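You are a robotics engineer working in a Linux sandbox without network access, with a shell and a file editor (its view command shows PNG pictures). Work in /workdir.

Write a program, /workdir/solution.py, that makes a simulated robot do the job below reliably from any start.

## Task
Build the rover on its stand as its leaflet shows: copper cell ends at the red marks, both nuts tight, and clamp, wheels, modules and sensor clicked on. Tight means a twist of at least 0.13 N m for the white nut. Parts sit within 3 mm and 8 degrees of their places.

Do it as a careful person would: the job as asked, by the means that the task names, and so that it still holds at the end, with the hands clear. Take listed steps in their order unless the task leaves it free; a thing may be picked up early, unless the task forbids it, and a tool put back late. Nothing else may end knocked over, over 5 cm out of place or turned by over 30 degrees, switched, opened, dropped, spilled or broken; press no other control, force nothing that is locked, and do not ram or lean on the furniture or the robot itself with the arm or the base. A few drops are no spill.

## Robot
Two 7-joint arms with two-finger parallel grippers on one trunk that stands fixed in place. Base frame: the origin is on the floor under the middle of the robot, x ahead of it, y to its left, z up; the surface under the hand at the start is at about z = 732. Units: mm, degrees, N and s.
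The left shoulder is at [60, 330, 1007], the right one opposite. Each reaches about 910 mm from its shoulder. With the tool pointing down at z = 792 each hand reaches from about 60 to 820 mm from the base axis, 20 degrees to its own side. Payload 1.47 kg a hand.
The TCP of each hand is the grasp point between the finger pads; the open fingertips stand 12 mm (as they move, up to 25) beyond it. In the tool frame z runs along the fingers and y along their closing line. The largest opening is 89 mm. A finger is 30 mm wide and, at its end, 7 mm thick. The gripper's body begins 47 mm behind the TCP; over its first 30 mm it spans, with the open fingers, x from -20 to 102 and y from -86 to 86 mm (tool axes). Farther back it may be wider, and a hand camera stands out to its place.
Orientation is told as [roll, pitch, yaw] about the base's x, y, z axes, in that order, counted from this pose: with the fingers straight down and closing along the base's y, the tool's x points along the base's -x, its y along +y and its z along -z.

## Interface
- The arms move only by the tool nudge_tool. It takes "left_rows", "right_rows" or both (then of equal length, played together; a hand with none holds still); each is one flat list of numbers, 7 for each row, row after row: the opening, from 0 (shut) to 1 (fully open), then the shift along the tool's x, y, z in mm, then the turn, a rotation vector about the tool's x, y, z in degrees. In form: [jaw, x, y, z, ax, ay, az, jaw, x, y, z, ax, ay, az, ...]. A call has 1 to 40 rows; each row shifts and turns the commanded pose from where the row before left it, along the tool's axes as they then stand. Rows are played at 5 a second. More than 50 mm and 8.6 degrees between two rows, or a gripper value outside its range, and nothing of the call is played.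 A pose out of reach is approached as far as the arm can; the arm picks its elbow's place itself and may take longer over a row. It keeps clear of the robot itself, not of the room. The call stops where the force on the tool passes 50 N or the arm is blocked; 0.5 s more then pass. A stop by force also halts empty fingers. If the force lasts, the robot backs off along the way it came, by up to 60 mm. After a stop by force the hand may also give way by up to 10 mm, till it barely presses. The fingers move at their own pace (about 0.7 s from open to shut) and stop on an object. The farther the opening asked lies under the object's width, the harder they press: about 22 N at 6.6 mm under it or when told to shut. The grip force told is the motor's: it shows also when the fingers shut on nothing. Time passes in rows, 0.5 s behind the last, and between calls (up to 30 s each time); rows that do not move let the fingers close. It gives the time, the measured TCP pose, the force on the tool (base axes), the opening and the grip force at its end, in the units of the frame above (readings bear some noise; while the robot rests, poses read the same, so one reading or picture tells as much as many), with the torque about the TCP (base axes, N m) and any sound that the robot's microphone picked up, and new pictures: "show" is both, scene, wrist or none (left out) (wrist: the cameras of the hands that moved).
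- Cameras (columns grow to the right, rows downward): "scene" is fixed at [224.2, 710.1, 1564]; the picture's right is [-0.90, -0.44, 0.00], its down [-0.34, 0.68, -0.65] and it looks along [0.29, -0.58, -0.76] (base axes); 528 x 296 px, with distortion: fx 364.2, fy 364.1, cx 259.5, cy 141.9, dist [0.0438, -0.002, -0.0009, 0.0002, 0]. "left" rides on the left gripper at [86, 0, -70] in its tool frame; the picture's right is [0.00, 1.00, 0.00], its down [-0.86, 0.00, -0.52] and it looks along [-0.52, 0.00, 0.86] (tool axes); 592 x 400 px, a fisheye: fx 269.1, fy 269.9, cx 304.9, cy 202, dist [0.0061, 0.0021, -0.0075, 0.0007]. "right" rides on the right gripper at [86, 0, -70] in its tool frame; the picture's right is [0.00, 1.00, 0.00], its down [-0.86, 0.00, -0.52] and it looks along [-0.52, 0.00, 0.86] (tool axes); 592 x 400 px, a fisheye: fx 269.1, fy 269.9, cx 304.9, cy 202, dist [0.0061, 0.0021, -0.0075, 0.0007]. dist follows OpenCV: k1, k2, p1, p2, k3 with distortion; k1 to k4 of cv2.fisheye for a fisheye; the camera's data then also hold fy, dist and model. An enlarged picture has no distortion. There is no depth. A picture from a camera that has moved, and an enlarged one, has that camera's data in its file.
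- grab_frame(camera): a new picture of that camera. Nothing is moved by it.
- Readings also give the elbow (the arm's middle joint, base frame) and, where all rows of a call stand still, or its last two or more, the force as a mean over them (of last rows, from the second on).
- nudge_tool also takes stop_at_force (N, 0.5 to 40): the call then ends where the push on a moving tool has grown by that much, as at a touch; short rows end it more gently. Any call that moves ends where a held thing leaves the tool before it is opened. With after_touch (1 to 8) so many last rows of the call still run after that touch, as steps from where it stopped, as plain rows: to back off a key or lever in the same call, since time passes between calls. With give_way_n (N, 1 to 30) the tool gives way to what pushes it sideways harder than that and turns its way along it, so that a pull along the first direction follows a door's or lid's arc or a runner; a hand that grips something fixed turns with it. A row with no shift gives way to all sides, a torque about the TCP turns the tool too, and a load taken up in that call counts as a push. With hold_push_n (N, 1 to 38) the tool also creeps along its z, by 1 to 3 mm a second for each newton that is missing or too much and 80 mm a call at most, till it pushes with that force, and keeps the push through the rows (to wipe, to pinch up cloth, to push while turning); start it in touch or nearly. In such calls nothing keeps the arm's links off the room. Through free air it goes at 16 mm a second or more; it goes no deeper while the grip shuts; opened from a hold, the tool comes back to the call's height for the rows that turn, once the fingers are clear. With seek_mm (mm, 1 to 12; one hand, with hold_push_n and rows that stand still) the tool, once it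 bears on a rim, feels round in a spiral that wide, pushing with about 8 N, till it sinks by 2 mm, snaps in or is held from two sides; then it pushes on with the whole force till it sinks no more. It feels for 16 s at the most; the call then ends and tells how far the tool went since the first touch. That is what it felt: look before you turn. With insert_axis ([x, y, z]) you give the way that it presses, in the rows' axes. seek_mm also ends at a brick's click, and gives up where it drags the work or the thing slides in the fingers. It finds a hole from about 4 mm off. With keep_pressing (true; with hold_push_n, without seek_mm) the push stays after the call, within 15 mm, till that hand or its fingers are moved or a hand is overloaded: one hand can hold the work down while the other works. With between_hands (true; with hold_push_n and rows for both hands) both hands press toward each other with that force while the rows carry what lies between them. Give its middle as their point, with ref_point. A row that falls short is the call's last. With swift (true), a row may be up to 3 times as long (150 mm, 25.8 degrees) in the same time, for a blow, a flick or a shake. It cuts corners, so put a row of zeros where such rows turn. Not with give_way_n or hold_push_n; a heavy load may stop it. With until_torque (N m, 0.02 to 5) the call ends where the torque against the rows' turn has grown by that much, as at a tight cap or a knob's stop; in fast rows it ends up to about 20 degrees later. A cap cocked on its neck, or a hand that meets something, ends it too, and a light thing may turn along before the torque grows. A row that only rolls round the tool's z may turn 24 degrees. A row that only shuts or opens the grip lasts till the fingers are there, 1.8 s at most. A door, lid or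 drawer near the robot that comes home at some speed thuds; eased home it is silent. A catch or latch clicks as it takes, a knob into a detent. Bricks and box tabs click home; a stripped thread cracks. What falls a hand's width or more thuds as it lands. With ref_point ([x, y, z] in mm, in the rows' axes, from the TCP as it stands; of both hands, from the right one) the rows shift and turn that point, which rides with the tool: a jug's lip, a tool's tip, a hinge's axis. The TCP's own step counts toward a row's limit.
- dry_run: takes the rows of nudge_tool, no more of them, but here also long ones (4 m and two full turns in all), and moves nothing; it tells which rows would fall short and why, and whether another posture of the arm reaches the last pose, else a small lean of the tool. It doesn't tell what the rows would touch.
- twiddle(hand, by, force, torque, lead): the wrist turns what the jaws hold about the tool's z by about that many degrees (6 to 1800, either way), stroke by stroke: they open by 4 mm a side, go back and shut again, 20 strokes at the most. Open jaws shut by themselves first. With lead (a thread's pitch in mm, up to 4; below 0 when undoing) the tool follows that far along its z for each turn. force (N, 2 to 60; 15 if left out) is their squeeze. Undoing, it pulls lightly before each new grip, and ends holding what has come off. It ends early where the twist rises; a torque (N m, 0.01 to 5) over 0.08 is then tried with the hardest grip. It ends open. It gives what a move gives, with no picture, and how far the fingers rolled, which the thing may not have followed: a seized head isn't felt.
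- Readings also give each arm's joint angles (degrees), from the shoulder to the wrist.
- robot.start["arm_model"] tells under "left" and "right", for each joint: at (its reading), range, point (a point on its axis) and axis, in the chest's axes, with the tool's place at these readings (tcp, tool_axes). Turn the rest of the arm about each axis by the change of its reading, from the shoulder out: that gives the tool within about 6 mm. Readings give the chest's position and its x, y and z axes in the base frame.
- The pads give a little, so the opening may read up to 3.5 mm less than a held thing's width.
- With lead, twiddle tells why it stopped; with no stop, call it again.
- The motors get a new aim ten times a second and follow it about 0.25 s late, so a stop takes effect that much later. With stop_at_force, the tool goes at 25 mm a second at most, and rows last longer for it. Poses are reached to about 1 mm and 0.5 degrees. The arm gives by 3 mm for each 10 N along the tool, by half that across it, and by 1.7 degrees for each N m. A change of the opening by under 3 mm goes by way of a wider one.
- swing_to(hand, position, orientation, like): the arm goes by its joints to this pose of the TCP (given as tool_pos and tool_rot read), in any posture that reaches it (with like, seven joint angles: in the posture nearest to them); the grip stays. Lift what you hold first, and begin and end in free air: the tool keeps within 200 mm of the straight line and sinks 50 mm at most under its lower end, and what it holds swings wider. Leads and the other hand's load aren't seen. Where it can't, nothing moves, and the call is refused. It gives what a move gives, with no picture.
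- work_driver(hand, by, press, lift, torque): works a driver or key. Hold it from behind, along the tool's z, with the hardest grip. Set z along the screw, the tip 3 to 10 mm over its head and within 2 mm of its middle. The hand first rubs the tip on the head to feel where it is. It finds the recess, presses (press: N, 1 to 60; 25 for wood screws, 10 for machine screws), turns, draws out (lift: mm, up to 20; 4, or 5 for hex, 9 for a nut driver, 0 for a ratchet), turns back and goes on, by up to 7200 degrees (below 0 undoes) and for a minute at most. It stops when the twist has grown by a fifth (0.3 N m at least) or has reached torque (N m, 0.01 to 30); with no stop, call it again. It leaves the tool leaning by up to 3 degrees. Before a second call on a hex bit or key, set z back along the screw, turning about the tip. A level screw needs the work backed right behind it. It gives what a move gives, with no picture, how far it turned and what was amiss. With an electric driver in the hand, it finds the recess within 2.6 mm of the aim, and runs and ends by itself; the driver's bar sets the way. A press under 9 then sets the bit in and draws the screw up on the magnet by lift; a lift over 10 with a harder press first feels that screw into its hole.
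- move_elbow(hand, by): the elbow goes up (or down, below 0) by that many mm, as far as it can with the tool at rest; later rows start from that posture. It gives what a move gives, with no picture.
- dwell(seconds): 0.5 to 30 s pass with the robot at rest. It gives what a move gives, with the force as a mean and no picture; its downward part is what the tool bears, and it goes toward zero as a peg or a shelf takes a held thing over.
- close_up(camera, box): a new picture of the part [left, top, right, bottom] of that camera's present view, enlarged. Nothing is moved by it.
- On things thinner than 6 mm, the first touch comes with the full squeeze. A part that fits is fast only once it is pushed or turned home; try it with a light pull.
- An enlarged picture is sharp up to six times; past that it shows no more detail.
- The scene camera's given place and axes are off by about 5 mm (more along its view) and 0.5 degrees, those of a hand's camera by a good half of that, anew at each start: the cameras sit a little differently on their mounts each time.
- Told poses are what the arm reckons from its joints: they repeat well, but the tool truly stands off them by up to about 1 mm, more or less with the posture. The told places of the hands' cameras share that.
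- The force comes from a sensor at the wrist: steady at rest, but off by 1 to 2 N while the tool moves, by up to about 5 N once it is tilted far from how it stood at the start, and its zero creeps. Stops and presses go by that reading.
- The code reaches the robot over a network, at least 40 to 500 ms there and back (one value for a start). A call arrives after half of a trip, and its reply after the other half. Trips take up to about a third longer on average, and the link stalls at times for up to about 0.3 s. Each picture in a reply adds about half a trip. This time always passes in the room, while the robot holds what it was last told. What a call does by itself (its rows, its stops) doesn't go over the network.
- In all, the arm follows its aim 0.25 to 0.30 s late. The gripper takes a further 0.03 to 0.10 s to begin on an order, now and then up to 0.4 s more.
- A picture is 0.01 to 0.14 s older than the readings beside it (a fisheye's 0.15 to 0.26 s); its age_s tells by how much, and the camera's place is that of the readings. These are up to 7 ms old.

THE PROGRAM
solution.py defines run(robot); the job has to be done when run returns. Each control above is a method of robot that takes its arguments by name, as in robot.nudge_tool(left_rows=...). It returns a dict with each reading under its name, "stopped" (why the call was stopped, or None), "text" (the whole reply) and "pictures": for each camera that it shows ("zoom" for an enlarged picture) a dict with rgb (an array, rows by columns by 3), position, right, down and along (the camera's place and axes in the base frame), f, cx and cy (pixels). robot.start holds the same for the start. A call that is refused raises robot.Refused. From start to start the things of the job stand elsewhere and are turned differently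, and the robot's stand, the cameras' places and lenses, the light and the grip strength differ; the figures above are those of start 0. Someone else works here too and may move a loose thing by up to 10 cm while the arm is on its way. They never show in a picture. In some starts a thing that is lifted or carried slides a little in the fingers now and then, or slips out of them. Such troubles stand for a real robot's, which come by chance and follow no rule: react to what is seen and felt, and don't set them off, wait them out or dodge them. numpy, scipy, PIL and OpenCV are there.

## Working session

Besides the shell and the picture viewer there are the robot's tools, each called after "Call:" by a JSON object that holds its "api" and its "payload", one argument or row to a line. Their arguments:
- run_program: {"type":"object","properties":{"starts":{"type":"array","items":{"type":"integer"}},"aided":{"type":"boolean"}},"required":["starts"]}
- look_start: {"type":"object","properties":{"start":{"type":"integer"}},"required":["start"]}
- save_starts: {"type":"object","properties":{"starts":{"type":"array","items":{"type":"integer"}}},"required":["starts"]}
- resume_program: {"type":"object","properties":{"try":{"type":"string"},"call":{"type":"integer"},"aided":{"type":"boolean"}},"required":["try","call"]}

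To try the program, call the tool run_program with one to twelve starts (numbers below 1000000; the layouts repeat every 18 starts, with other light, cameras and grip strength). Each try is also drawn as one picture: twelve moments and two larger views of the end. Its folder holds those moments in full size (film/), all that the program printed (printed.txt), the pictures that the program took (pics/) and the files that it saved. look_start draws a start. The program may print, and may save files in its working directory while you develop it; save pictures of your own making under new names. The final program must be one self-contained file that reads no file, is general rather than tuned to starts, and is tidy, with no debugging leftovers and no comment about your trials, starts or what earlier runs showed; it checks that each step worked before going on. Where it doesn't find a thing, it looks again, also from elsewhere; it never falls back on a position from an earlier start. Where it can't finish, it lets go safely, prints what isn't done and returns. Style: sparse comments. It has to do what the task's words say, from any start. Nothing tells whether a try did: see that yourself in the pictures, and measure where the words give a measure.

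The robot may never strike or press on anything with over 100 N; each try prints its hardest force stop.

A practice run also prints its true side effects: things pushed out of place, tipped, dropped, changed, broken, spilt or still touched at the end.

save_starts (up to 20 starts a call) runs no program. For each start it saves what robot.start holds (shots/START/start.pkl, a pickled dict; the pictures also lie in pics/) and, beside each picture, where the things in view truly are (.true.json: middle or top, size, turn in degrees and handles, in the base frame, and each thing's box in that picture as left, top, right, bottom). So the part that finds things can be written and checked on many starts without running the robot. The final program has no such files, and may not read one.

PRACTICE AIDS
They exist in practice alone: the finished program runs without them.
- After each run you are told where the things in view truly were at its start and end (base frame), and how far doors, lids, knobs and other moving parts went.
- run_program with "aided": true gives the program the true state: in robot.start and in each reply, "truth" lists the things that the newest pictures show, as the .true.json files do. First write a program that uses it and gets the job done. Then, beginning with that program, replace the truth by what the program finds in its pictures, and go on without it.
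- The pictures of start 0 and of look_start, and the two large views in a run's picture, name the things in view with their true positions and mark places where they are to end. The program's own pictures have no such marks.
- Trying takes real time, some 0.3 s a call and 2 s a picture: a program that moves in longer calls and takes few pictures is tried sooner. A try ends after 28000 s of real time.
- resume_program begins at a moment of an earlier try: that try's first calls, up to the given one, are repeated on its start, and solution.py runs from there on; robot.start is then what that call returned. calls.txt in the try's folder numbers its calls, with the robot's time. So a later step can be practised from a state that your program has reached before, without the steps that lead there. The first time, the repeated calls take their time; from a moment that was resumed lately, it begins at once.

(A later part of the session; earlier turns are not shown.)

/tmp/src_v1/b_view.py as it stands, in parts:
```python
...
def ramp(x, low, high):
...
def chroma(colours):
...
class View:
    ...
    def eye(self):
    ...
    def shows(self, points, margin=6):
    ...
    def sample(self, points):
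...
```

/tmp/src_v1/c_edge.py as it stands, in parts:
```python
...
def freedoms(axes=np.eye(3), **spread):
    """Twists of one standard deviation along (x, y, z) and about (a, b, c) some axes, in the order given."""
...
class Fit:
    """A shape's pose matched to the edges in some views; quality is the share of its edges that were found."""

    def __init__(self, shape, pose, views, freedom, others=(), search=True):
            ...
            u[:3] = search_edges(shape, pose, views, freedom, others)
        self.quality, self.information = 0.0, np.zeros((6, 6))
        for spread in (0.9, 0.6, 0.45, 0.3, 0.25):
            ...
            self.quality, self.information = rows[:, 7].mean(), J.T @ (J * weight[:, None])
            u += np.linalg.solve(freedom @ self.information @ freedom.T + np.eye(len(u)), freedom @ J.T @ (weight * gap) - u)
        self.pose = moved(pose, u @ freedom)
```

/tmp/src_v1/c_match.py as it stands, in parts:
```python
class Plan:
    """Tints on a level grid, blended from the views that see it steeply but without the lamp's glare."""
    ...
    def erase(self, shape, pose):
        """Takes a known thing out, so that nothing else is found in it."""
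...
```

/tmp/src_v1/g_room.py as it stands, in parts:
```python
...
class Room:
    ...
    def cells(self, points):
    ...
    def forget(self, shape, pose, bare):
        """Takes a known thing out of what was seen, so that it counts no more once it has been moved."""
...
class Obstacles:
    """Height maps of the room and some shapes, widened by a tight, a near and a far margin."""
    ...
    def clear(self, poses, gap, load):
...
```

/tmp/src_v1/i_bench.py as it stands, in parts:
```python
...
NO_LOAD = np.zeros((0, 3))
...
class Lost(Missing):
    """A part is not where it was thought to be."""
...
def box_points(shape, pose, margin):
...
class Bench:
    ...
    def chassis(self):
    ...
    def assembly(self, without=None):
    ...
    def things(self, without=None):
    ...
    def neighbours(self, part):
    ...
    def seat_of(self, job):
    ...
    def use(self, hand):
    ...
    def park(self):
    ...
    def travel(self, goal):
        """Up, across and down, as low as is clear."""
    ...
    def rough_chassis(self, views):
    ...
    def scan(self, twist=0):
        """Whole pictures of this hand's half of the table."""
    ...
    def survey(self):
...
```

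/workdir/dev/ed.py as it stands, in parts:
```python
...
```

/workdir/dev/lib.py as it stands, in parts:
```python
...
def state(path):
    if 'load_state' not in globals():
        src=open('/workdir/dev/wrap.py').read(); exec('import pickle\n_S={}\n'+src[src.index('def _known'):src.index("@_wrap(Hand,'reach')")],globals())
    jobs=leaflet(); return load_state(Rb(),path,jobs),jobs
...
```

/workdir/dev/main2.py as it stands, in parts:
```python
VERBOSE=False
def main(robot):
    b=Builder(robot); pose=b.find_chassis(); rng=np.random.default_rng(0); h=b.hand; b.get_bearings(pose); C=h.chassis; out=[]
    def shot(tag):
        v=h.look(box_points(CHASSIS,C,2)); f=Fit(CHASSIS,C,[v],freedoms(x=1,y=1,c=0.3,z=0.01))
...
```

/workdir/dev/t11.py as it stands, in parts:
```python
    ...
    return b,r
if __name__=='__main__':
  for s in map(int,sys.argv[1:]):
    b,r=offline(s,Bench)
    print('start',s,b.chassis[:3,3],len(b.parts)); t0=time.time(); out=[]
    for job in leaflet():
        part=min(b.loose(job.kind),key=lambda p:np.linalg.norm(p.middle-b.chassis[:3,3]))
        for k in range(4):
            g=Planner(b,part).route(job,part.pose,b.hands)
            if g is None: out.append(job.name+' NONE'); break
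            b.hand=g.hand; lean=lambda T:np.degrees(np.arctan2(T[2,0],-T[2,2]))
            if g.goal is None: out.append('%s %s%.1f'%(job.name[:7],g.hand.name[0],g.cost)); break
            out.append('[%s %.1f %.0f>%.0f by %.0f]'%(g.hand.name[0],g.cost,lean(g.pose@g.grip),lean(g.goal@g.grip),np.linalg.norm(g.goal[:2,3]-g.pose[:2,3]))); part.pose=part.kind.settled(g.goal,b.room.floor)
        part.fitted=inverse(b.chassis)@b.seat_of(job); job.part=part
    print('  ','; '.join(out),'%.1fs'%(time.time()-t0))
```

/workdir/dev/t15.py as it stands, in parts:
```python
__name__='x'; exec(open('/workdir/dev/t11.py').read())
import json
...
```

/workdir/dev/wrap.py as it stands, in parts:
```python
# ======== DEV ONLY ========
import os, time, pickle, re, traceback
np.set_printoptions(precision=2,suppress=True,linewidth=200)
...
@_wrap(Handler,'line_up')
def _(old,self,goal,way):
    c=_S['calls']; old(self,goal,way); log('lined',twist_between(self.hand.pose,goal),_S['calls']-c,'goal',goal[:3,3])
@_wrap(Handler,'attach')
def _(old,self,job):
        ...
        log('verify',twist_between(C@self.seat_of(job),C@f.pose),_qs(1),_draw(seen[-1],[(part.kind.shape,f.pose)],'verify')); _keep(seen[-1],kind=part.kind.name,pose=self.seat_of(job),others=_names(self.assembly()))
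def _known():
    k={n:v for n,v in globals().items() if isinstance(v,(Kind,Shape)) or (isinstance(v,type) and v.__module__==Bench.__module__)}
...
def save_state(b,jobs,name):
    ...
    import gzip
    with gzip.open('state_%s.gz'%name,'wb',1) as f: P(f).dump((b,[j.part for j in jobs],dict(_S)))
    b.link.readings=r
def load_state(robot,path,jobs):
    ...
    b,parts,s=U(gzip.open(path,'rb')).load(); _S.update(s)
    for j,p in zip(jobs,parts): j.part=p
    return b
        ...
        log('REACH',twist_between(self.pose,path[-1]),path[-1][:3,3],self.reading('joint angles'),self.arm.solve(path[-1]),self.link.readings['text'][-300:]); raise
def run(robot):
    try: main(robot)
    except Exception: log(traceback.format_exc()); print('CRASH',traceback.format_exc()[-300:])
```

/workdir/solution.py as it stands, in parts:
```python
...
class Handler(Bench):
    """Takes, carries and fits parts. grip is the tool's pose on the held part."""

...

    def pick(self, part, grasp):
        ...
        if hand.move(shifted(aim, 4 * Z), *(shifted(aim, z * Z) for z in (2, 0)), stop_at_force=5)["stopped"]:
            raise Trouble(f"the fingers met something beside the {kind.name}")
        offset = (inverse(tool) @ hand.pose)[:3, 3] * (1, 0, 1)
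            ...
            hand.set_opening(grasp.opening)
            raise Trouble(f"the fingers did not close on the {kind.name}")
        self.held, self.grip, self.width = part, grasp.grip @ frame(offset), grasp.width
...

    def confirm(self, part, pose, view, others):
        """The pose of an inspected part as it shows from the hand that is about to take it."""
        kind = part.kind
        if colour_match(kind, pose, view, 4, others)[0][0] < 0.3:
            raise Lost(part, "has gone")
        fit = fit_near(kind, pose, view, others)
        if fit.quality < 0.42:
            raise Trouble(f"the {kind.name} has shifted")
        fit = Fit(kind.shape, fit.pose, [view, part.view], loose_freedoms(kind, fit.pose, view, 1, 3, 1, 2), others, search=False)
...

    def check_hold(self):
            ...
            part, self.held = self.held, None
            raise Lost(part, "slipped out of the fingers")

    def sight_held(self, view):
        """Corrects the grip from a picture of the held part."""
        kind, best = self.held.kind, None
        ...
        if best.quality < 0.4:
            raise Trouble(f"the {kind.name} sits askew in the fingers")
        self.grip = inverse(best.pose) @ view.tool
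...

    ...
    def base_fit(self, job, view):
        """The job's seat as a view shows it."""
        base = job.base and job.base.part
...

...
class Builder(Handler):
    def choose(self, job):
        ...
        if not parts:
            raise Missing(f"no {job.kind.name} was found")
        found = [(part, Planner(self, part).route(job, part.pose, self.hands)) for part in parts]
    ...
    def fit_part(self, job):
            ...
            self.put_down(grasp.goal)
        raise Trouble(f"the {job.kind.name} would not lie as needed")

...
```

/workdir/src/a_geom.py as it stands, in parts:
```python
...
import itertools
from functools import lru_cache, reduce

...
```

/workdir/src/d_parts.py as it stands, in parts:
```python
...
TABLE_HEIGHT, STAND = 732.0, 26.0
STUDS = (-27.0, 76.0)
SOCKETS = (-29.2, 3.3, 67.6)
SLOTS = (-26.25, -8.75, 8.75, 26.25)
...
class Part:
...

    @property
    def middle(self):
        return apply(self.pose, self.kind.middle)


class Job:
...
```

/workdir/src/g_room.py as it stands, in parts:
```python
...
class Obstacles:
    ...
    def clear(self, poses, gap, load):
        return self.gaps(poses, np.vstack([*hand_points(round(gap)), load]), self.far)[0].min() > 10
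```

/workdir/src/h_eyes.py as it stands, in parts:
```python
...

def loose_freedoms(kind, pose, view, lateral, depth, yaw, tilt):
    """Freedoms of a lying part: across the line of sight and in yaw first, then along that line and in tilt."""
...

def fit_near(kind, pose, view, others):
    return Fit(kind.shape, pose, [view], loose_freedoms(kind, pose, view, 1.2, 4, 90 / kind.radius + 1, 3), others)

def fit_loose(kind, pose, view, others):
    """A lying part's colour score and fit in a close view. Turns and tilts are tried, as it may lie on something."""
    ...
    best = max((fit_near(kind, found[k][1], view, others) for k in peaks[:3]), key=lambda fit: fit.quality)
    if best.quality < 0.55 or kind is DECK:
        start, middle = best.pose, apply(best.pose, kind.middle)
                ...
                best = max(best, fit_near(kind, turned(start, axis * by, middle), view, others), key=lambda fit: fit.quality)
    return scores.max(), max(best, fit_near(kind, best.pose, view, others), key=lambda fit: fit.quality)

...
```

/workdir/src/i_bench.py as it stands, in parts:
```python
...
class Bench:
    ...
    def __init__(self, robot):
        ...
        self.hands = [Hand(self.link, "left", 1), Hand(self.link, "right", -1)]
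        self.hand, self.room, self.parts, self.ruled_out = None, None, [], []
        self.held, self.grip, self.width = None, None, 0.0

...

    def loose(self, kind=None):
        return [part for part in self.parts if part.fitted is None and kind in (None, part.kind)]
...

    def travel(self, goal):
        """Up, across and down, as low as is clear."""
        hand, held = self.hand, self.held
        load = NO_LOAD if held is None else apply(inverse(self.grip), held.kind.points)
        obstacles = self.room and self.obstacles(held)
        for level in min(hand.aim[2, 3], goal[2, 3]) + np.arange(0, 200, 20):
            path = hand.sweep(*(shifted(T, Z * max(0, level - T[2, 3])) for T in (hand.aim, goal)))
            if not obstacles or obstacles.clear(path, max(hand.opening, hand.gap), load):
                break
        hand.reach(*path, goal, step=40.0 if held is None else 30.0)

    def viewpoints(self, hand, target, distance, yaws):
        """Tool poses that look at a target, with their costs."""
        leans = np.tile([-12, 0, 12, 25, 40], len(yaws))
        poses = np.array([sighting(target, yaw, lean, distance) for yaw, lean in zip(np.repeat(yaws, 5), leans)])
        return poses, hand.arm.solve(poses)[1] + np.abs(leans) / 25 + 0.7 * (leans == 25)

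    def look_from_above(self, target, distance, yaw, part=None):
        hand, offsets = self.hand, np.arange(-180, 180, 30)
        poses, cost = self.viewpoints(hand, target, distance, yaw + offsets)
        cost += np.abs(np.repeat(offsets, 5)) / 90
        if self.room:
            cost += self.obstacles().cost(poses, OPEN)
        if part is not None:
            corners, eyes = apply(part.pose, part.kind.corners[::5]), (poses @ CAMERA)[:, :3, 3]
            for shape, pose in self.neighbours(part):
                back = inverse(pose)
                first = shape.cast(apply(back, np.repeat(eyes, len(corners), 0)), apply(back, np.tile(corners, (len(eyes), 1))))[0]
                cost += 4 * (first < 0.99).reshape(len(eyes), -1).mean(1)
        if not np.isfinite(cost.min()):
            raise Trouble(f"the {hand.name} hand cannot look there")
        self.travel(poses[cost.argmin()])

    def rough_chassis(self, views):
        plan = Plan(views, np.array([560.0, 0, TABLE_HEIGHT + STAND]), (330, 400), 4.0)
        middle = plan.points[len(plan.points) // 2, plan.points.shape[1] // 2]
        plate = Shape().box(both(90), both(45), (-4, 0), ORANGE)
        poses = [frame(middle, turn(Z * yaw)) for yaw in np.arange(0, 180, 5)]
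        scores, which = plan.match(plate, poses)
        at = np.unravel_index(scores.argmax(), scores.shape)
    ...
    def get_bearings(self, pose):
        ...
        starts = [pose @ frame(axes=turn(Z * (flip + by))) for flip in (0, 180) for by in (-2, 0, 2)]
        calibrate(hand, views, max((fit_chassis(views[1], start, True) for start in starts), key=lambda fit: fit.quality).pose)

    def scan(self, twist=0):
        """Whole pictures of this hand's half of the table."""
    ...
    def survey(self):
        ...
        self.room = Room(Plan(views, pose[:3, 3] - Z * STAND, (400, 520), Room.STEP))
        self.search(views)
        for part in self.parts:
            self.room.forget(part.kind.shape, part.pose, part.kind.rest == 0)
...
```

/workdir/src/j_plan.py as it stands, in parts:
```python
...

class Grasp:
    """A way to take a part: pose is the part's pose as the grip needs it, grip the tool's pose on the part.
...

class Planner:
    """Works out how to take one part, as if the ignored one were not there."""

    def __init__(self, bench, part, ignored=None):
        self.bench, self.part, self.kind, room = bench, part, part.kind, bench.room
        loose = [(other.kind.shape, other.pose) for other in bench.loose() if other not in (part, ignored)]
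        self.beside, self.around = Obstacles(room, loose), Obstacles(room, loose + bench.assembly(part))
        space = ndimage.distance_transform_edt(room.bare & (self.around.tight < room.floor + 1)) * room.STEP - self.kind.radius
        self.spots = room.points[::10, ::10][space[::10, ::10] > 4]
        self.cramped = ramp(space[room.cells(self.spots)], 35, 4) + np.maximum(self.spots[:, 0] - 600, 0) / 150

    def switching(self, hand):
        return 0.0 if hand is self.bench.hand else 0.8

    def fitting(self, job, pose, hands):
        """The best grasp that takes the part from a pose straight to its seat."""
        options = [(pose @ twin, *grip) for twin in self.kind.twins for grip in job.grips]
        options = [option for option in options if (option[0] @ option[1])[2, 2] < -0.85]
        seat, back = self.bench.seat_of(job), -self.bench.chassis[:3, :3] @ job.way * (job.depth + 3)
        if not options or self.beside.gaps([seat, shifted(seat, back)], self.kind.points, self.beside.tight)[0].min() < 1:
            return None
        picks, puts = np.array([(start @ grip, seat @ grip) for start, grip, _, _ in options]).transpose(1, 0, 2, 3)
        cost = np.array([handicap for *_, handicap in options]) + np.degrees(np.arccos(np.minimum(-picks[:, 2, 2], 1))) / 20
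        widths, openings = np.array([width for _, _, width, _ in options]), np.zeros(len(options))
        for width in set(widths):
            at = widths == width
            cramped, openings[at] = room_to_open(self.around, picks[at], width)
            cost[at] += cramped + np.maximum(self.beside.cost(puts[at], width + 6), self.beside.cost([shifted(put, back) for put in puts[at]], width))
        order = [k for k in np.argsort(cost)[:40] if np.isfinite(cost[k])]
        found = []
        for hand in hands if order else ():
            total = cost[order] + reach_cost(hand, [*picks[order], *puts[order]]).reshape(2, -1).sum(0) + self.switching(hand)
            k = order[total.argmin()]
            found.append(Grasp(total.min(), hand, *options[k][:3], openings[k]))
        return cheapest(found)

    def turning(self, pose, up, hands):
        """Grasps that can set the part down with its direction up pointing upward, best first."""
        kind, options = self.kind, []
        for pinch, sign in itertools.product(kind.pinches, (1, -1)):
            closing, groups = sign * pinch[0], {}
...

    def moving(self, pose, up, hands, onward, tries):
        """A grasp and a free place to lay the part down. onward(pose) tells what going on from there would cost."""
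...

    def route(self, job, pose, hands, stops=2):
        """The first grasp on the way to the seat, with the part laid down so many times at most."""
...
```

```bash
cd /workdir
python3 - <<'EOF'
exec(open('/workdir/dev/ed.py').read())
# ---- edge evidence
sub('src/c_edge.py','''    """A shape's pose matched to the edges in some views; quality is the share of its edges that were found."""''',
'''    """A shape's pose matched to the edges in some views. quality is the share of its edges that were found;

    evidence also grows with their number."""''')
sub('src/c_edge.py','self.quality, self.information = 0.0, np.zeros((6, 6))','self.quality, self.evidence, self.information = 0.0, 0.0, np.zeros((6, 6))')
sub('src/c_edge.py','''            u += np.linalg.solve(''','''            self.evidence = (self.quality - 0.4) * len(rows)
            u += np.linalg.solve(''')

# ---- eyes
between('src/h_eyes.py','def loose_freedoms(','def fit_near(','''def without_spin(kind, pose, freedom):
    if kind.spin is not None:
        axis = pose[:3, :3] @ kind.spin
        freedom[:, 3:] -= np.outer(freedom[:, 3:] @ axis, axis)
    return freedom


def loose_freedoms(kind, pose, view, lateral, depth, yaw, tilt):
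    """Freedoms of a lying part: across the line of sight and in yaw first, then along that line and in tilt."""
    sight = unit(apply(pose, kind.middle) - view.eye)
    right = unit(np.cross(sight, view.camera[:3, 1]))
    across = freedoms(np.column_stack([right, np.cross(sight, right), sight]), x=lateral, y=lateral, z=depth)
    turns = without_spin(kind, pose, freedoms(c=yaw, a=tilt, b=tilt))
    return np.vstack([across[:2], turns[:1], across[2:], turns[1:]])


''')
between('src/h_eyes.py','def fit_loose(','    if best.quality < 0.55','''def likely_headings(kind, pose, view, radius, others):
    """Poses near this one, turned about the vertical, whose colours match best; with their scores."""
    found = colour_match(kind, pose, view, radius, others, headings(kind, pose[:3, :3]))
    scores = np.array([score for score, _ in found])
    return [found[k] for k in np.argsort(-scores) if scores[k] >= max(scores[k - 1], scores[(k + 1) % len(scores)], 0.8 * scores.max())][:3]


def fit_loose(kind, pose, view, others):
    """A lying part's colour score and fit in a close view. Turns and tilts are tried, as it may lie on something."""
    found = likely_headings(kind, pose, view, 11, others)
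    best = max((fit_near(kind, start, view, others) for _, start in found), key=lambda fit: fit.quality)
''')
sub('src/h_eyes.py','    return scores.max(), max(best,','    return found[0][0], max(best,')
open('/workdir/src/h_eyes.py','a').write('''

def fit_fallen(kind, spot, views, others):
    """The fit of a part that lies on any of its faces near a spot on the table."""
    starts = [found for face in kind.faces for found in likely_headings(kind, kind.resting(face, spot), views[0], 16, others)]
    fits = []
    for score, pose in starts:
        if score > max(0.4, 0.75 * max(score for score, _ in starts)):
            for reach in (1.5, 0.7):
                free = without_spin(kind, pose, freedoms(x=reach, y=reach, c=reach * (60 / kind.radius + 1), z=0.6, a=2, b=2))
                fit = Fit(kind.shape, pose, views, free, others)
                pose = fit.pose
            fits.append((fit.evidence * score, fit))
    return max(fits, key=lambda pair: pair[0])[1] if fits else None


def spokes_out(pose, view, expected):
    """A wheel's pose, turned round if its spokes show on the other face; where no face shows, as expected."""
    over = pose @ frame((0, 0, 16), turn(X * 180))
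    sight = unit(apply(inverse(pose), view.eye) - WHEEL.middle)[2]
    if abs(sight) < 0.2:
        return pose if pose[:3, 2] @ expected[:3, 2] > 0 else over
    a, radii = np.radians(np.arange(0, 360, 3)), [9, 11, 13, 15]
    rings = apply(pose, np.stack(np.broadcast_arrays(np.outer(radii, np.cos(a)), np.outer(radii, np.sin(a)), 16.0 * (sight > 0)), -1))
    light = view.sample(rings).mean(2)
    waves = np.abs(np.fft.rfft(light / light.mean(), axis=1)).mean(0) / 60
    spoked = waves[[6, 12, 18]].sum() > 0.04 + waves[[5, 7, 11, 13, 17, 19]].sum()
    return pose if spoked == (sight > 0) else over


def redness(view, points):
    light, a, _ = chroma(view.sample(points))
    return np.mean(ramp(light, 0.25, 0.45) * ramp(a, 0.15, 0.35))
''')

# ---- bench
sub('src/i_bench.py','''        self.hand, self.room, self.parts, self.ruled_out = None, None, [], []
''','''        self.hand, self.room, self.parts, self.lost, self.ruled_out = None, None, [], [], []
''')
sub('src/i_bench.py','''    def loose(self, kind=None):''','''    @property
    def floor(self):
        return self.chassis[2, 3] - STAND

    def loose(self, kind=None):''')
between('src/i_bench.py','    def travel(self, goal):','    def rough_chassis(','''    def travel(self, goal):
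        """Up, across and down, as low as is clear."""
        hand, held = self.hand, self.held
        load = NO_LOAD if held is None else apply(inverse(self.grip), held.kind.points)
        obstacles = self.room and self.obstacles(held)
        for level in min(hand.aim[2, 3], goal[2, 3]) + np.arange(0, 200, 12):
            path = hand.sweep(*(shifted(T, Z * max(0, level - T[2, 3])) for T in (hand.aim, goal)))
            if not obstacles or obstacles.clear(path, max(hand.opening, hand.gap), load):
                break
        hand.reach(*path, goal, step=40.0 if held is None else 22.0)

    def viewpoints(self, hand, target, distance, yaw):
        """Tool poses that look at a target, with their costs."""
        offsets, leans, farther = (grid.ravel() for grid in np.meshgrid(np.arange(-180, 180, 30), (-12, 0, 12, 25, 40), (0, 60)))
        poses = np.array([sighting(target, yaw + offset, lean, distance + more) for offset, lean, more in zip(offsets, leans, farther)])
        cost = hand.arm.solve(poses)[1] + np.abs(offsets) / 90 + np.abs(leans) / 25 + 0.7 * (leans == 25) + farther / 15
        return poses, cost + (self.obstacles().cost(poses, OPEN) if self.room else 0)

    def use_nearer_hand(self, target):
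        def cost(hand):
            across = max(-hand.side * target[1] - 60, 0) / 100
            return self.viewpoints(hand, target, 170, hand.side * 150)[1].min() + across + (hand is not self.hand)

        self.use(min(self.hands, key=cost))

    def look_from_above(self, target, distance, yaw, part=None):
        poses, cost = self.viewpoints(self.hand, target, distance, yaw)
        if part is not None:
            corners, eyes = apply(part.pose, part.kind.corners[::5]), (poses @ CAMERA)[:, :3, 3]
            for shape, pose in self.neighbours(part):
                back = inverse(pose)
                first = shape.cast(apply(back, np.repeat(eyes, len(corners), 0)), apply(back, np.tile(corners, (len(eyes), 1))))[0]
                cost += 4 * (first < 0.99).reshape(len(eyes), -1).mean(1)
        if not np.isfinite(cost.min()):
            raise Trouble(f"the {self.hand.name} hand cannot look there")
        self.hand.opening = OPEN
        self.travel(poses[cost.argmin()])

''')
between('src/i_bench.py','        calibrate(hand, views, max(','    def scan(','''        pose = max((fit_chassis(views[1], start, True) for start in starts), key=lambda fit: fit.quality).pose
        calibrate(hand, views, pose, self.feel(apply(pose, (25, 0, 0))))

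    def feel(self, spot):
        """Where the shut fingertips meet a level surface that lies near a spot."""
        hand = self.hand
        hand.opening = 0
        above = frame(spot + Z * (tip_depth(0) + 55), hand_axes(hand.side * 100))
        self.travel(above)
        hand.move(shifted(above, -40 * Z), step=5, stop_at_force=5)
        hand.press(-Z, 4)
        felt = apply(hand.pose, Z * tip_depth(0))
        hand.reach(above)
        return felt

''')
between('src/i_bench.py','        self.search(views)\n',None,'''        for _ in range(3):
            self.search(views)
            doubtful = [part for part in self.parts if part.view is None and not self.room.mat[self.room.cells(part.middle)]]
            for part in doubtful:
                try:
                    self.use_nearer_hand(part.middle)
                    self.inspect(part, self.hand.side * 150)
                except Trouble:
                    self.parts.remove(part)
                    self.ruled_out.append((part.kind, part.middle))
            if all(part in self.parts for part in doubtful):
                break
        for part in self.parts:
            self.room.forget(part.kind.shape, part.pose, part.kind.rest == 0)

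    def table_plan(self, views, others=()):
        plan = Plan(views, self.chassis[:3, 3] + (0, 0, 12 - STAND), (280, 420), 2.0, others)
        plan.seen &= ndimage.binary_erosion(self.room.table[self.room.cells(plan.points)], iterations=2)
        plan.tints *= plan.seen
        for thing in self.things():
            plan.erase(*thing)
        return plan

    def candidates(self, plan, kind, faces, count):
        free = plan.seen.copy()
        for other, spot in self.ruled_out:
            if other is kind:
                free &= np.linalg.norm(plan.points[..., :2] - spot[:2], axis=-1) > 14
        found = []
        for score, pose in sorted((pair for face in faces for pair in spot_kind(plan, kind, face, self.floor + kind.rest, count, free)), key=lambda pair: -pair[0]):
            part = Part(kind, pose)
            if score > 0.42 and all(np.linalg.norm(part.middle - other.middle) > 15 for other in found):
                found.append(part)
        return found[:count]

    def search(self, views):
        """Looks in the views for the parts that are unaccounted for, lying as they come."""
        plan = self.table_plan(views)
        for kind in KINDS:
            missing = kind.count - sum(part.kind is kind for part in self.parts)
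            for part in self.candidates(plan, kind, kind.faces[:1], missing) if missing else ():
                self.parts.append(part)
                plan.erase(kind.shape, part.pose)

    def inspect(self, part, yaw):
        """A close look at a loose part, which settles its pose."""
        kind = part.kind
        self.look_from_above(part.middle, 150 + 0.6 * kind.radius, yaw, part)
        view, others = self.hand.look(box_points(kind.shape, part.pose, 9)), self.neighbours(part)
        score, fit = fit_loose(kind, part.pose, view, others)
        if score < 0.42 or fit.quality < 0.48:
            raise Lost(part, "is not where it was")
        self.accept(part, laid_flat(kind, fit, view, others, self.floor).pose, view)

    def accept(self, part, pose, view):
        part.pose, part.view = part.kind.upright(spokes_out(pose, view, part.pose) if part.kind is WHEEL else pose), view

    def identify(self, part):
        """Two close looks at what may be a part lying on any face."""
        kind, views = part.kind, []
        self.use_nearer_hand(part.middle)
        around = part.middle + (kind.radius + 14) * np.vstack([np.eye(3), -np.eye(3)])
        for yaw in (190, 90):
            self.look_from_above(part.middle, 165 + 0.6 * kind.radius, self.hand.side * yaw, part)
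            views.append(self.hand.look(around))
        fit = fit_fallen(kind, np.r_[part.middle[:2], self.floor], views, self.neighbours(part))
        if fit is None or fit.quality < 0.48:
            return False
        self.accept(part, fit.pose, max(views, key=lambda view: abs(unit(view.eye - part.middle) @ fit.pose[:3, 2])))
        return True

    def find(self, kind, views):
        for part in self.candidates(self.table_plan(views, self.things()), kind, kind.faces, 2):
            spot = part.middle
            if self.identify(part):
                self.parts.append(part)
                return True
            self.ruled_out.append((kind, spot))
        return False

    def look_for(self, kind, near=None):
        """Searches round the place where a part was last known, then all over the table."""
        views, self.ruled_out = [], []
        for yaw in (170, 60) if near is not None else ():
            target = np.r_[near[:2], self.floor]
            self.use_nearer_hand(target)
            self.look_from_above(target, 290, self.hand.side * yaw)
            views.append(self.hand.look())
            if self.find(kind, views):
                return
        for twist in (40, -40):
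            for hand in sorted(self.hands, key=lambda hand: hand is not self.hand):
                self.use(hand)
                if self.find(kind, self.scan(twist)):
                    return
''')
sub('src/g_room.py','''        return self.gaps(poses, np.vstack([*hand_points(round(gap)), load]), self.far)[0].min() > 10''','''        return self.gaps(poses, np.vstack([*hand_points(round(gap)), load]), self.far)[0].min() > 10''')

# ---- planner
between('src/j_plan.py','class Planner:','    def turning(','''class Planner:
    """Works out how to take one part, as if the ignored one were not there."""

    def __init__(self, bench, part, ignored=None):
        self.bench, self.part, self.kind, room = bench, part, part.kind, bench.room
        loose = [(other.kind.shape, other.pose) for other in bench.loose() if other not in (part, ignored)]
        self.beside, self.around = Obstacles(room, loose), Obstacles(room, loose + bench.assembly(part))
        by_wheels = (np.abs(apply(inverse(bench.chassis), room.points)[..., :2] - (-71, 0)) < (55, 95)).all(-1)
        self.space = ndimage.distance_transform_edt(room.bare & ~by_wheels & (self.around.tight < room.floor + 1)) * room.STEP
        self.spots, self.known_places = room.points[::10, ::10][self.space[::10, ::10] > 12], {}

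    def switching(self, hand):
        return 0.0 if hand is self.bench.hand else 0.8

    def seat_costs(self, job):
        """How cramped each of a job's grips is at the seat by loose things."""
        seat = self.bench.seat_of(job)
        seats = [seat, shifted(seat, -self.bench.chassis[:3, :3] @ job.way * (job.depth + STANDOFF))]
        free = self.beside.gaps(seats, self.kind.points, self.beside.tight)[0].min() > 1
        return np.array([self.beside.cost(seats @ grip, width + 6).max() if free else np.inf for grip, width, _ in job.grips])

    def fitting(self, job, pose, hands):
        """The best grasp that takes the part from a pose straight to its seat."""
        options = [(pose @ twin, grip, width, handicap + cramped) for (grip, width, handicap), cramped in zip(job.grips, self.seat_costs(job))
                   for twin in self.kind.twins if (pose @ twin @ grip)[2, 2] < -0.85]
        if not options:
            return None
        picks, puts = np.array([(start @ grip, self.bench.seat_of(job) @ grip) for start, grip, _, _ in options]).transpose(1, 0, 2, 3)
        cost = np.array([handicap for *_, handicap in options]) + np.degrees(np.arccos(np.minimum(-picks[:, 2, 2], 1))) / 20
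        widths, openings = np.array([width for _, _, width, _ in options]), np.zeros(len(options))
        for width in set(widths):
            at = widths == width
            cramped, openings[at] = room_to_open(self.around, picks[at], width)
            cost[at] += cramped
        order = [k for k in np.argsort(cost)[:40] if np.isfinite(cost[k])]
        found = []
        for hand in hands if order else ():
            total = cost[order] + reach_cost(hand, [*picks[order], *puts[order]]).reshape(2, -1).sum(0) + self.switching(hand)
            k = order[total.argmin()]
            found.append(Grasp(total.min(), hand, *options[k][:3], openings[k]))
        return cheapest(found)

''')
between('src/j_plan.py','    def moving(','    def route(','''    def places(self, up, near):
        """Free places on the mat for the part with its direction up pointing upward, and their costs."""
        key = tuple(np.round(up, 2))
        if key not in self.known_places:
            bases = np.array([self.kind.resting(turn(Z * yaw) @ onto(up, Z), Z * self.bench.room.floor) for yaw in range(0, 360, 30)])
            outlines = np.array([apply(base, self.kind.points[::len(self.kind.points) // 60 + 1]) for base in bases])
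            clearance = self.space[self.bench.room.cells(self.spots[:, None, None] + outlines)].min(-1)
            self.known_places[key] = bases, np.where(clearance > 7, ramp(clearance, 42, 7), np.inf)
        bases, cramped = self.known_places[key]
        cost = cramped + (np.maximum(self.spots[:, 0] - 600, 0) / 150 + np.linalg.norm(self.spots[:, :2] - near[:2], axis=1) / 500)[:, None]
        keep = []
        for k in np.argsort(cost.min(1)):
            if len(keep) < 30 and all(np.linalg.norm(self.spots[k] - self.spots[other]) > 25 for other in keep):
                keep.append(k)
        return np.array([shifted(base, self.spots[k] * (1, 1, 0)) for k in keep for base in bases]).reshape(-1, 4, 4), cost[keep].ravel()

    def laying(self, grasp, goals, cramped, count):
        """The best few of some goals for a grasp, as grasps."""
        puts = goals @ grasp.grip
        cost = cramped + self.around.cost(puts, min(grasp.width + 10, OPEN))
        order = [k for k in np.argsort(cost)[:150] if np.isfinite(cost[k])]
        if not order:
            return []
        cost = grasp.cost + cost[order] + reach_cost(grasp.hand, puts[order])
        return [Grasp(cost[k], grasp.hand, grasp.pose, grasp.grip, grasp.width, grasp.opening, goals[order[k]])
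                for k in np.argsort(cost)[:count] if np.isfinite(cost[k])]

    def moving(self, pose, up, hands, onward=lambda pose: 0, tries=1):
        """A grasp and a free place to lay the part down. onward(pose) tells what going on from there would cost."""
        up = unit(up + unit(np.round(pose[2, :3])) * np.tan(np.radians(self.kind.tips)))
        grasps = self.turning(pose, up, hands)[:4]
        if not grasps or not len(self.spots):
            return None
        places, best = self.places(up, pose[:3, 3]), None
        ranked = sorted((option for grasp in grasps for option in self.laying(grasp, *places, tries)), key=lambda grasp: grasp.cost)
        for count, grasp in enumerate(ranked[:2 * tries]):
            if best and count >= tries / 3:
                break
            grasp.cost += onward(self.kind.settled(grasp.goal, self.bench.room.floor))
            best = cheapest([best, grasp])
        return best

''')
sub('src/j_plan.py','''class Grasp:''','''STANDOFF = 7.0


class Grasp:''')
EOF
cat > src/k_work.py <<'EOF'


# ---------------------------------------------------------------- handling parts

class Handler(Bench):
    """Takes, carries and fits parts."""

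    def hover(self, part, tool, width):
        top = apply(part.pose, part.kind.corners)[:, 2].max()
        tips = apply(tool, [(x, 0, tip_depth(width)) for x in both(15)])[:, 2].min()
        return max(38.0, top - tips + 14)

    def pick(self, part, grasp):
        hand, kind, others = self.hand, part.kind, self.neighbours(part)
        rise = Z * self.hover(part, grasp.pose @ grasp.grip, grasp.width)
        hand.opening = grasp.opening
        self.travel(shifted(grasp.pose @ grasp.grip, rise))
        view = hand.look(box_points(kind.shape, grasp.pose, 7))
        part.pose = self.confirm(part, grasp.pose, view, others)
        tool = part.pose @ grasp.grip
        aim = hand.command(view, tool)
        hand.move(shifted(aim, rise - 8 * Z))
        if hand.move(shifted(aim, 4 * Z), *(shifted(aim, z * Z) for z in (2, 0)), stop_at_force=5)["stopped"]:
            raise Trouble(f"the fingers met something beside the {kind.name}")
        offset = (inverse(tool) @ hand.pose)[:3, 3] * (1, 0, 1)
        hand.set_opening(max(grasp.width - 10, 0))
        if not grasp.width - 4.5 < hand.gap < grasp.width + 2.5:
            hand.set_opening(grasp.opening)
            raise Trouble(f"the fingers did not close on the {kind.name}")
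        self.held, self.grip, self.width = part, grasp.grip @ frame(offset), grasp.width
        hand.reach(shifted(aim, 4 * Z), shifted(aim, rise), step=15)
        self.check_hold()

    def confirm(self, part, pose, view, others):
        """The pose of an inspected part as it shows from the hand that is about to take it."""
        kind = part.kind
        if colour_match(kind, pose, view, 4, others)[0][0] < 0.3:
            raise Lost(part, "has gone")
        fit = fit_near(kind, pose, view, others)
        if fit.quality < 0.42:
            raise Trouble(f"the {kind.name} has shifted")
        fit = Fit(kind.shape, fit.pose, [view, part.view], loose_freedoms(kind, fit.pose, view, 1, 3, 1, 2), others, search=False)
        return laid_flat(kind, fit, view, others, self.floor).pose

    def check_hold(self):
        part = self.held
        part.pose = self.hand.pose @ inverse(self.grip)
        if self.hand.gap < max(self.width - 5, 3):
            self.held = None
            raise Lost(part, "slipped out of the fingers")

    def sight_held(self, view):
        """Corrects the grip from a picture of the held part."""
        kind, best = self.held.kind, None
        pivot = shifted(view.tool, view.tool[:3, 2] * (tip_depth(self.width) - 3))
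        pose = view.tool @ inverse(self.grip)
        for scale in (1, 3):
            free = without_spin(kind, pose, freedoms(view.tool[:3, :3], x=scale, z=0.7 * scale, b=2.5 * scale, y=0.3, a=0.7, c=0.7))
            free[:, :3] += np.radians(np.cross(free[:, 3:], (pose - pivot)[:3, 3]))
            fit = Fit(kind.shape, pose, [view], free, self.assembly())
            if best is None or fit.quality > best.quality + 0.05:
                best = fit
        if best.quality < 0.33:
            raise Trouble(f"the {kind.name} sits askew in the fingers")
        self.grip = inverse(best.pose) @ view.tool
        return best.pose

    def let_go(self, opening, rise):
        hand = self.hand
        self.held.pose, self.held = hand.pose @ inverse(self.grip), None
        hand.set_opening(min(opening, OPEN))
        hand.reach(shifted(hand.aim, 5 * Z), shifted(hand.aim, rise * Z), step=12)

    def put_down(self, goal, sighted=True):
        hand, part, kind = self.hand, self.held, self.held.kind
        self.travel(shifted(goal @ self.grip, 25 * Z))
        self.check_hold()
        view = hand.look(box_points(kind.shape, part.pose, 6))
        if sighted:
            self.sight_held(view)
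        part.pose = kind.resting(goal[:3, :3], np.r_[apply(goal, kind.middle)[:2], self.floor])
        aim = hand.command(view, part.pose @ self.grip)
        rise = self.hover(part, aim, self.width)
        hand.move(shifted(aim, 14 * Z))
        hand.move(*(shifted(aim, z * Z) for z in (3, 2, 1, 0, -0.6)), stop_at_force=3)
        self.check_hold()
        self.let_go(self.width + 10, rise)
        part.pose = kind.settled(part.pose, self.floor)

    def base_fit(self, job, view):
        """The job's seat as a view shows it."""
        base = job.base and job.base.part
        shape, pose = (base.kind.shape, self.chassis @ base.fitted) if base else (CHASSIS, self.chassis)
        fit = Fit(shape, pose, [view], freedoms(x=0.6, y=0.6, c=0.3, z=0.15), self.assembly(base)[1:])
        return (fit.pose if fit.quality > 0.35 else pose) @ job.seat

    def line_up(self, view, goal, way):
        hand = self.hand
        hand.move(hand.command(view, goal), step=4)
        for _ in range(2):
            error = twist_between(hand.pose, goal)
            if np.linalg.norm(np.cross(error[:3], way)) < 0.5:
                break
            hand.move(moved(hand.aim, 0.7 * error))

    def bring_to_seat(self, job, way):
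        """Lines the held part up just short of its seat, and gives the tool's pose at the end of its way."""
        hand, kind, seat, planned = self.hand, job.kind, self.seat_of(job), self.grip
        self.travel(shifted(seat @ self.grip, -way * (job.depth + STANDOFF)))
        self.check_hold()
        view = hand.look([*box_points(kind.shape, self.held.pose, 3), *box_points(kind.shape, seat, 25)])
        view.covers.append((kind.shape, self.sight_held(view)))
        shift, swing = apart(planned, self.grip)
        if shift > 5 or swing > 8:
            raise Trouble(f"the {kind.name} has slid in the fingers")
        goal = shifted(self.base_fit(job, view) @ self.grip, -job.drop * way)
        self.line_up(view, shifted(goal, -way * (job.depth - job.drop + 3)), way)
        return goal

    def push_home(self, job, goal, way):
        """Whether the held part went on as far as it should."""
        hand, snaps = self.hand, self.link.snaps

        def short():
            self.check_hold()
            return (goal - hand.pose)[:3, 3] @ way

        allowed = THREAD + 1.3 if job.kind is NUT else 1.2
        hand.move(shifted(hand.aim, way * (short() + 0.7 * (not job.drop))), step=1.3, stop_at_force=5)
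        if self.link.snaps == snaps and short() > allowed:
            hand.press(way, 9, seek_mm=3)
        if job.clicks:
            return self.click(way, snaps)
        if not job.drop and job.kind is not NUT:
            hand.press(way, 8)
        return short() < allowed + 0.3

    def click(self, way, snaps):
        for force in (8, 16, 25):
            if self.link.snaps == snaps:
                self.hand.press(way, force)
        return self.link.snaps > snaps

    def attach(self, job):
        hand, way = self.hand, self.chassis[:3, :3] @ job.way
        for _ in range(3):
            goal = self.bring_to_seat(job, way)
            if self.push_home(job, goal, way):
                break
            hand.reach(shifted(goal, -way * (job.depth - job.drop + STANDOFF)), step=4)
        else:
            raise Trouble(f"the {job.name} did not go on")
        if job.kind is NUT:
            self.tighten(goal)
        self.let_go(max(self.width + 5, hand.opening), 45)

    def tighten(self, goal):
        hand = self.hand
        for _ in range(7):
            reply = self.link.call("twiddle", hand=hand.name, by=720, force=15, torque=0.2, lead=0.8)
            hand.aim, hand.opening = hand.pose, hand.gap
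            if "torque" in (reply["stopped"] or ""):
                return
            hand.move(frame(goal[:3, 3] + 1.5 * Z, hand.aim[:3, :3]), step=2, stop_at_force=5)

    def sight_seated(self, job, part):
        """Whether a picture shows the part on its seat; its pose becomes what the picture shows."""
        kind = job.kind
        view = self.hand.look(box_points(kind.shape, self.seat_of(job), 25))
        view.covers.append((kind.shape, self.seat_of(job)))
        seat = self.base_fit(job, view)
        view.covers.pop()
        axes = np.column_stack([np.cross(job.way, X), X, -job.way])
        free = without_spin(kind, seat, freedoms(self.chassis[:3, :3] @ axes, z=2, a=2.5, b=2.5, x=0.4, y=0.4, c=0.7))
        fit = Fit(kind.shape, seat, [view], free, self.assembly())
        part.pose, part.view = fit.pose, view
        shift = np.linalg.norm(part.middle - apply(seat, kind.middle))
        return fit.quality > 0.35 and shift < 2 and apart(fit.pose, seat)[1] < 4.5
EOF
cat > src/l_build.py <<'EOF'


# ---------------------------------------------------------------- the job

def spacing(part, kind, pose):
    """The level distance from a part to another kind of part at a pose."""
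    ours, theirs = (apply(T, sort.points[::3])[:, :2] for sort, T in ((part.kind, part.pose), (kind, pose)))
    return np.linalg.norm(ours[:, None] - theirs, axis=-1).min()


class Builder(Handler):
    def aside(self, part, hands):
        return Planner(self, part).moving(part.pose, part.kind.level(part.pose[:3, :3])[2], hands)

    def route(self, job, part, hands):
        return Planner(self, part).route(job, part.pose, hands)

    def choose(self, job):
        """The next part to take for a job, a way to plan its grasp, and that grasp. It may be one that is in the way."""
        parts = self.loose(job.kind)
        if np.isfinite(Planner(self, parts[0]).seat_costs(job).min()):
            found = [(part, self.route(job, part, self.hands)) for part in parts]
            best = cheapest(grasp for _, grasp in found)
            if best:
                return next(part for part, grasp in found if grasp is best), partial(self.route, job), best
            places = [part.pose for part in parts]
        else:
            places = [self.seat_of(job)]
        gaps = {other: min(spacing(other, job.kind, pose) + 99 * (pose is other.pose) for pose in places) for other in self.loose()}
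        for other in sorted(gaps, key=gaps.get):
            grasp = gaps[other] < 70 and self.aside(other, self.hands)
            if grasp:
                return other, self.aside, grasp
        raise Trouble(f"the {job.kind.name} cannot be brought to its seat")

    def take(self, job):
        """Picks up the part that a job needs moved next."""
        part, plan, grasp = self.choose(job)
        for _ in range(3):
            self.use(grasp.hand)
            self.inspect(part, split_yaw(grasp.pose @ grasp.grip)[0] + 40 * grasp.hand.side)
            grasp = plan(part, [self.hand]) or plan(part, self.hands)
            if grasp is None:
                break
            if grasp.hand is self.hand:
                self.pick(part, grasp)
                return grasp
        raise Trouble(f"the {part.kind.name} cannot be taken where it lies")

    def read_mark(self, job):
        """Turns a cell's seat so that its copper end comes to the red mark."""
        seat = self.seat_of(job)
        self.use_nearer_hand(seat[:3, 3])
        self.look_from_above(seat[:3, 3], 175, heading(self.chassis[:3, 0]) + 180 * (self.hand.side > 0))
        view = self.hand.look(box_points(CELL.shape, seat, 35))
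        seat = self.base_fit(job, view)
        marks = np.array([[(x, y, z - job.seat[2, 3]) for x in np.linspace(-3, 3, 7)] for y, z in ((27.4, 14.3), (16, 2.7))])
        ahead, behind = (redness(view, apply(seat, marks * (1, side, 1))) for side in (1, -1))
        if abs(ahead - behind) < 0.2:
            raise Trouble(f"the red mark for {job.name} was not made out")
        if behind > ahead:
            job.seat = job.seat @ frame(axes=turn(Z * 180))

    def fit_part(self, job):
        if not self.loose(job.kind):
            self.look_for(job.kind)
        if not self.loose(job.kind):
            raise Trouble(f"no {job.kind.name} was found")
        if job.kind is CELL:
            self.read_mark(job)
        for _ in range(6):
            grasp, part = self.take(job), self.held
            if grasp.goal is None:
                self.attach(job)
                self.sight_seated(job, part)
                job.part, part.fitted = part, inverse(self.chassis) @ self.seat_of(job)
                return
            self.put_down(grasp.goal)
        raise Trouble(f"the {job.kind.name} would not lie as needed")

    def lay_aside(self):
        part = self.held
        planner, grasp = Planner(self, part), Grasp(0, self.hand, part.pose, self.grip, self.width, OPEN)
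        found = planner.laying(grasp, *planner.places(part.kind.level(part.pose[:3, :3])[2], part.middle), 1)
        if not found:
            raise Trouble(f"there is no room to lay the {part.kind.name} down")
        self.put_down(found[0].goal, sighted=False)

    def stand_clear(self):
        """After trouble: lifts the hand and lays down what it holds."""
        hand = self.hand
        hand.aim = hand.pose
        hand.play([STILL] * 2)
        if self.held:
            self.check_hold()
        hand.reach(shifted(hand.aim, Z * np.clip(self.floor + 110 - hand.aim[2, 3], 0, 50)), step=12)
        if self.held:
            self.check_hold()
            self.lay_aside()

    def do(self, job):
        trouble = None
        for _ in range(7):
            try:
                if trouble:
                    self.stand_clear()
                while self.lost:
                    part = self.lost.pop()
                    self.look_for(part.kind, part.middle)
                return self.fit_part(job)
            except Trouble as new:
                trouble = new
                print(f"{job.name}: {trouble}")
                if isinstance(trouble, Lost):
                    self.parts.remove(trouble.part)
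                    self.lost.append(trouble.part)
        raise trouble


def run(robot):
    builder, jobs = Builder(robot), leaflet()
    try:
        builder.survey()
        for job in jobs:
            builder.do(job)
        builder.park()
        print("The rover is built.")
    except Trouble as trouble:
        print(f"Stopped, as {trouble}. Not done:", ", ".join(job.name for job in jobs if job.part is None))
EOF
python3 - <<'EOF'
exec(open('/workdir/dev/ed.py').read())
sub('src/a_geom.py','import lru_cache, reduce','import lru_cache, partial, reduce')
sub('src/d_parts.py','''STUDS = (-27.0, 76.0)
''','''STUDS, THREAD = (-27.0, 76.0), 5.5
''')
sub('dev/wrap.py','''def _(old,self,goal,way):
    c=_S['calls']; old(self,goal,way);''','''def _(old,self,view,goal,way):
    c=_S['calls']; old(self,view,goal,way);''')
between('dev/wrap.py',"@_wrap(Handler,'attach')",'def _known','''@_wrap(Handler,'push_home')
def _(old,self,job,goal,way):
    r=old(self,job,goal,way); C=inverse(self.chassis); log('PUSHED' if r else 'NOT HOME',twist_between(C@goal,C@self.hand.pose)); return r
@_wrap(Handler,'sight_seated')
def _(old,self,job,part):
    base=self.base_fit; seen=[]
    self.base_fit=lambda *a: seen.append(base(*a)) or seen[-1]
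    r=old(self,job,part); del self.base_fit; C=inverse(self.chassis); M=frame(part.kind.middle)
    log('SEATED' if r else 'NOT SEATED',job.name,twist_between(C@seen[-1]@M,C@part.pose@M),_qs(1),_draw(part.view,[(part.kind.shape,part.pose)],'verify')); _keep(part.view,kind=part.kind.name,pose=self.seat_of(job),others=_names(self.assembly())); return r
@_wrap(Bench,'identify')
def _(old,self,part):
    look=Hand.look; seen=[]; before=part.pose
    Hand.look=lambda *a: seen.append(look(*a)) or seen[-1]
    try: r=old(self,part)
    finally: Hand.look=look
    for v in seen: n=_draw(v,[(part.kind.shape,part.pose)],'identify'); _keep(v,kind=part.kind.name,pose=before,others=_names(self.neighbours(part)))
    log('IDENTIFY',r,part.kind.name,part.middle,'up',part.pose[2,:3],n); return r
@_wrap(Bench,'find')
def _(old,self,kind,views):
    for v in views: n=_draw(v,[],'find'); _keep(v,kind=kind.name,pose=np.eye(4),others=_names(self.things()))
    log('FIND',kind.name,n); return old(self,kind,views)
_redness=redness
def redness(*a): r=_redness(*a); log('red %.2f'%r); return r
@_wrap(Builder,'do')
def _(old,self,job):
    save_state(self,_S['jobs'](),_S['calls']); log('=====',job.name,'#%d'%_S['calls'],'cpu %.0f'%time.process_time(),'rss',resource.getrusage(0).ru_maxrss//1000); return old(self,job)
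_print=print
def print(*a,**k):
    if 'file' not in k: log('PRINT',*a)
    _print(*a,**k)
_leaflet=leaflet
def leaflet():
    jobs=_leaflet(); _S['jobs']=lambda: jobs; return jobs
''')
sub('dev/wrap.py','import os, time, pickle, re, traceback','import os, time, pickle, re, traceback, resource')
sub('dev/wrap.py','P(f).dump((b,[j.part for j in jobs],dict(_S)))','P(f).dump((b,[(j.part,j.seat) for j in jobs],{k:v for k,v in _S.items() if k!="jobs"}))')
sub('dev/wrap.py','for j,p in zip(jobs,parts): j.part=p','for j,p in zip(jobs,parts): j.part,j.seat=p')
sub('dev/wrap.py','''def run(robot):
    try: main(robot)''','''_run=run
def run(robot):
    try: main(robot)''')
sub('dev/wrap.py',"r'(left_|right_|chest|time_s|\\w+ joints allow)'","r'(left_|right_|chest|time_s|\\w+ joints allow)'")
open('/workdir/dev/full.py','w').write('''VERBOSE=False
def main(robot):
    _run(robot); print('t',_S['t'],'calls',_S['calls'],'cpu %.0f'%time.process_time())
''')
between('dev/t11.py',"if __name__",None,'''if __name__=='__main__':
  for s in map(int,sys.argv[1:]):
    b,r=offline(s,Builder)
    print('start',s,b.chassis[:3,3],len(b.parts)); t0=time.time(); out=[]
    for job in leaflet():
        for k in range(6):
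            try: part,plan,g=b.choose(job)
            except Trouble as e: out.append(job.name+' NONE'); part=b.loose(job.kind)[0]; break
            b.hand=g.hand; lean=lambda T:np.degrees(np.arctan2(T[2,0],-T[2,2]))
            if g.goal is None: out.append('%s %s%.1f'%(job.name[:7],g.hand.name[0],g.cost)); break
            out.append('[%s%s %.1f %.0f>%.0f by %.0f]'%('ASIDE '+part.kind.name+' ' if plan==b.aside else '',g.hand.name[0],g.cost,lean(g.pose@g.grip),lean(g.goal@g.grip),np.linalg.norm(g.goal[:2,3]-g.pose[:2,3]))); part.pose=part.kind.settled(g.goal,b.room.floor)
        part.fitted=inverse(b.chassis)@b.seat_of(job); job.part=part
    print('  ','; '.join(out),'%.1fs'%(time.time()-t0))
''')
EOF
(python3 dev/t11.py 1 3 7 > /tmp/o1 2>&1 &) ; python3 dev/t11.py 13 14 15; sleep 5; cat /tmp/o1
```

```text
start 13 [500.49 -49.69 757.93] 16
   [l 4.6 -30>45 by 20]; left mo l0.0; [l 4.4 -20>55 by 84]; right m l0.0; clamp NONE; [ASIDE deck l 1.7 0>0 by 199]; [l 4.7 60>-30 by 59]; left wh l0.0; [l 5.3 -30>60 by 91]; right w l0.0; holder l0.9; cell 1 l0.1; cell 2 l0.7; cell 3 r0.8; cell 4 r0.6; deck l1.0; rear nu l1.3; front n r2.3; driver r0.0; control r0.0; sensor r0.0 8.7s
start 14 [602.09 -49.33 759.09] 16Traceback (most recent call last):
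  File "/workdir/dev/t11.py", line 17, in <module>
    try: part,plan,g=b.choose(job)
                     ~~~~~~~~^^^^^
  File "/workdir/src/l_build.py", line 21, in choose
    if np.isfinite(Planner(self, parts[0]).seat_costs(job).min()):
                                 ~~~~~^^^
IndexError: list index out of range
```

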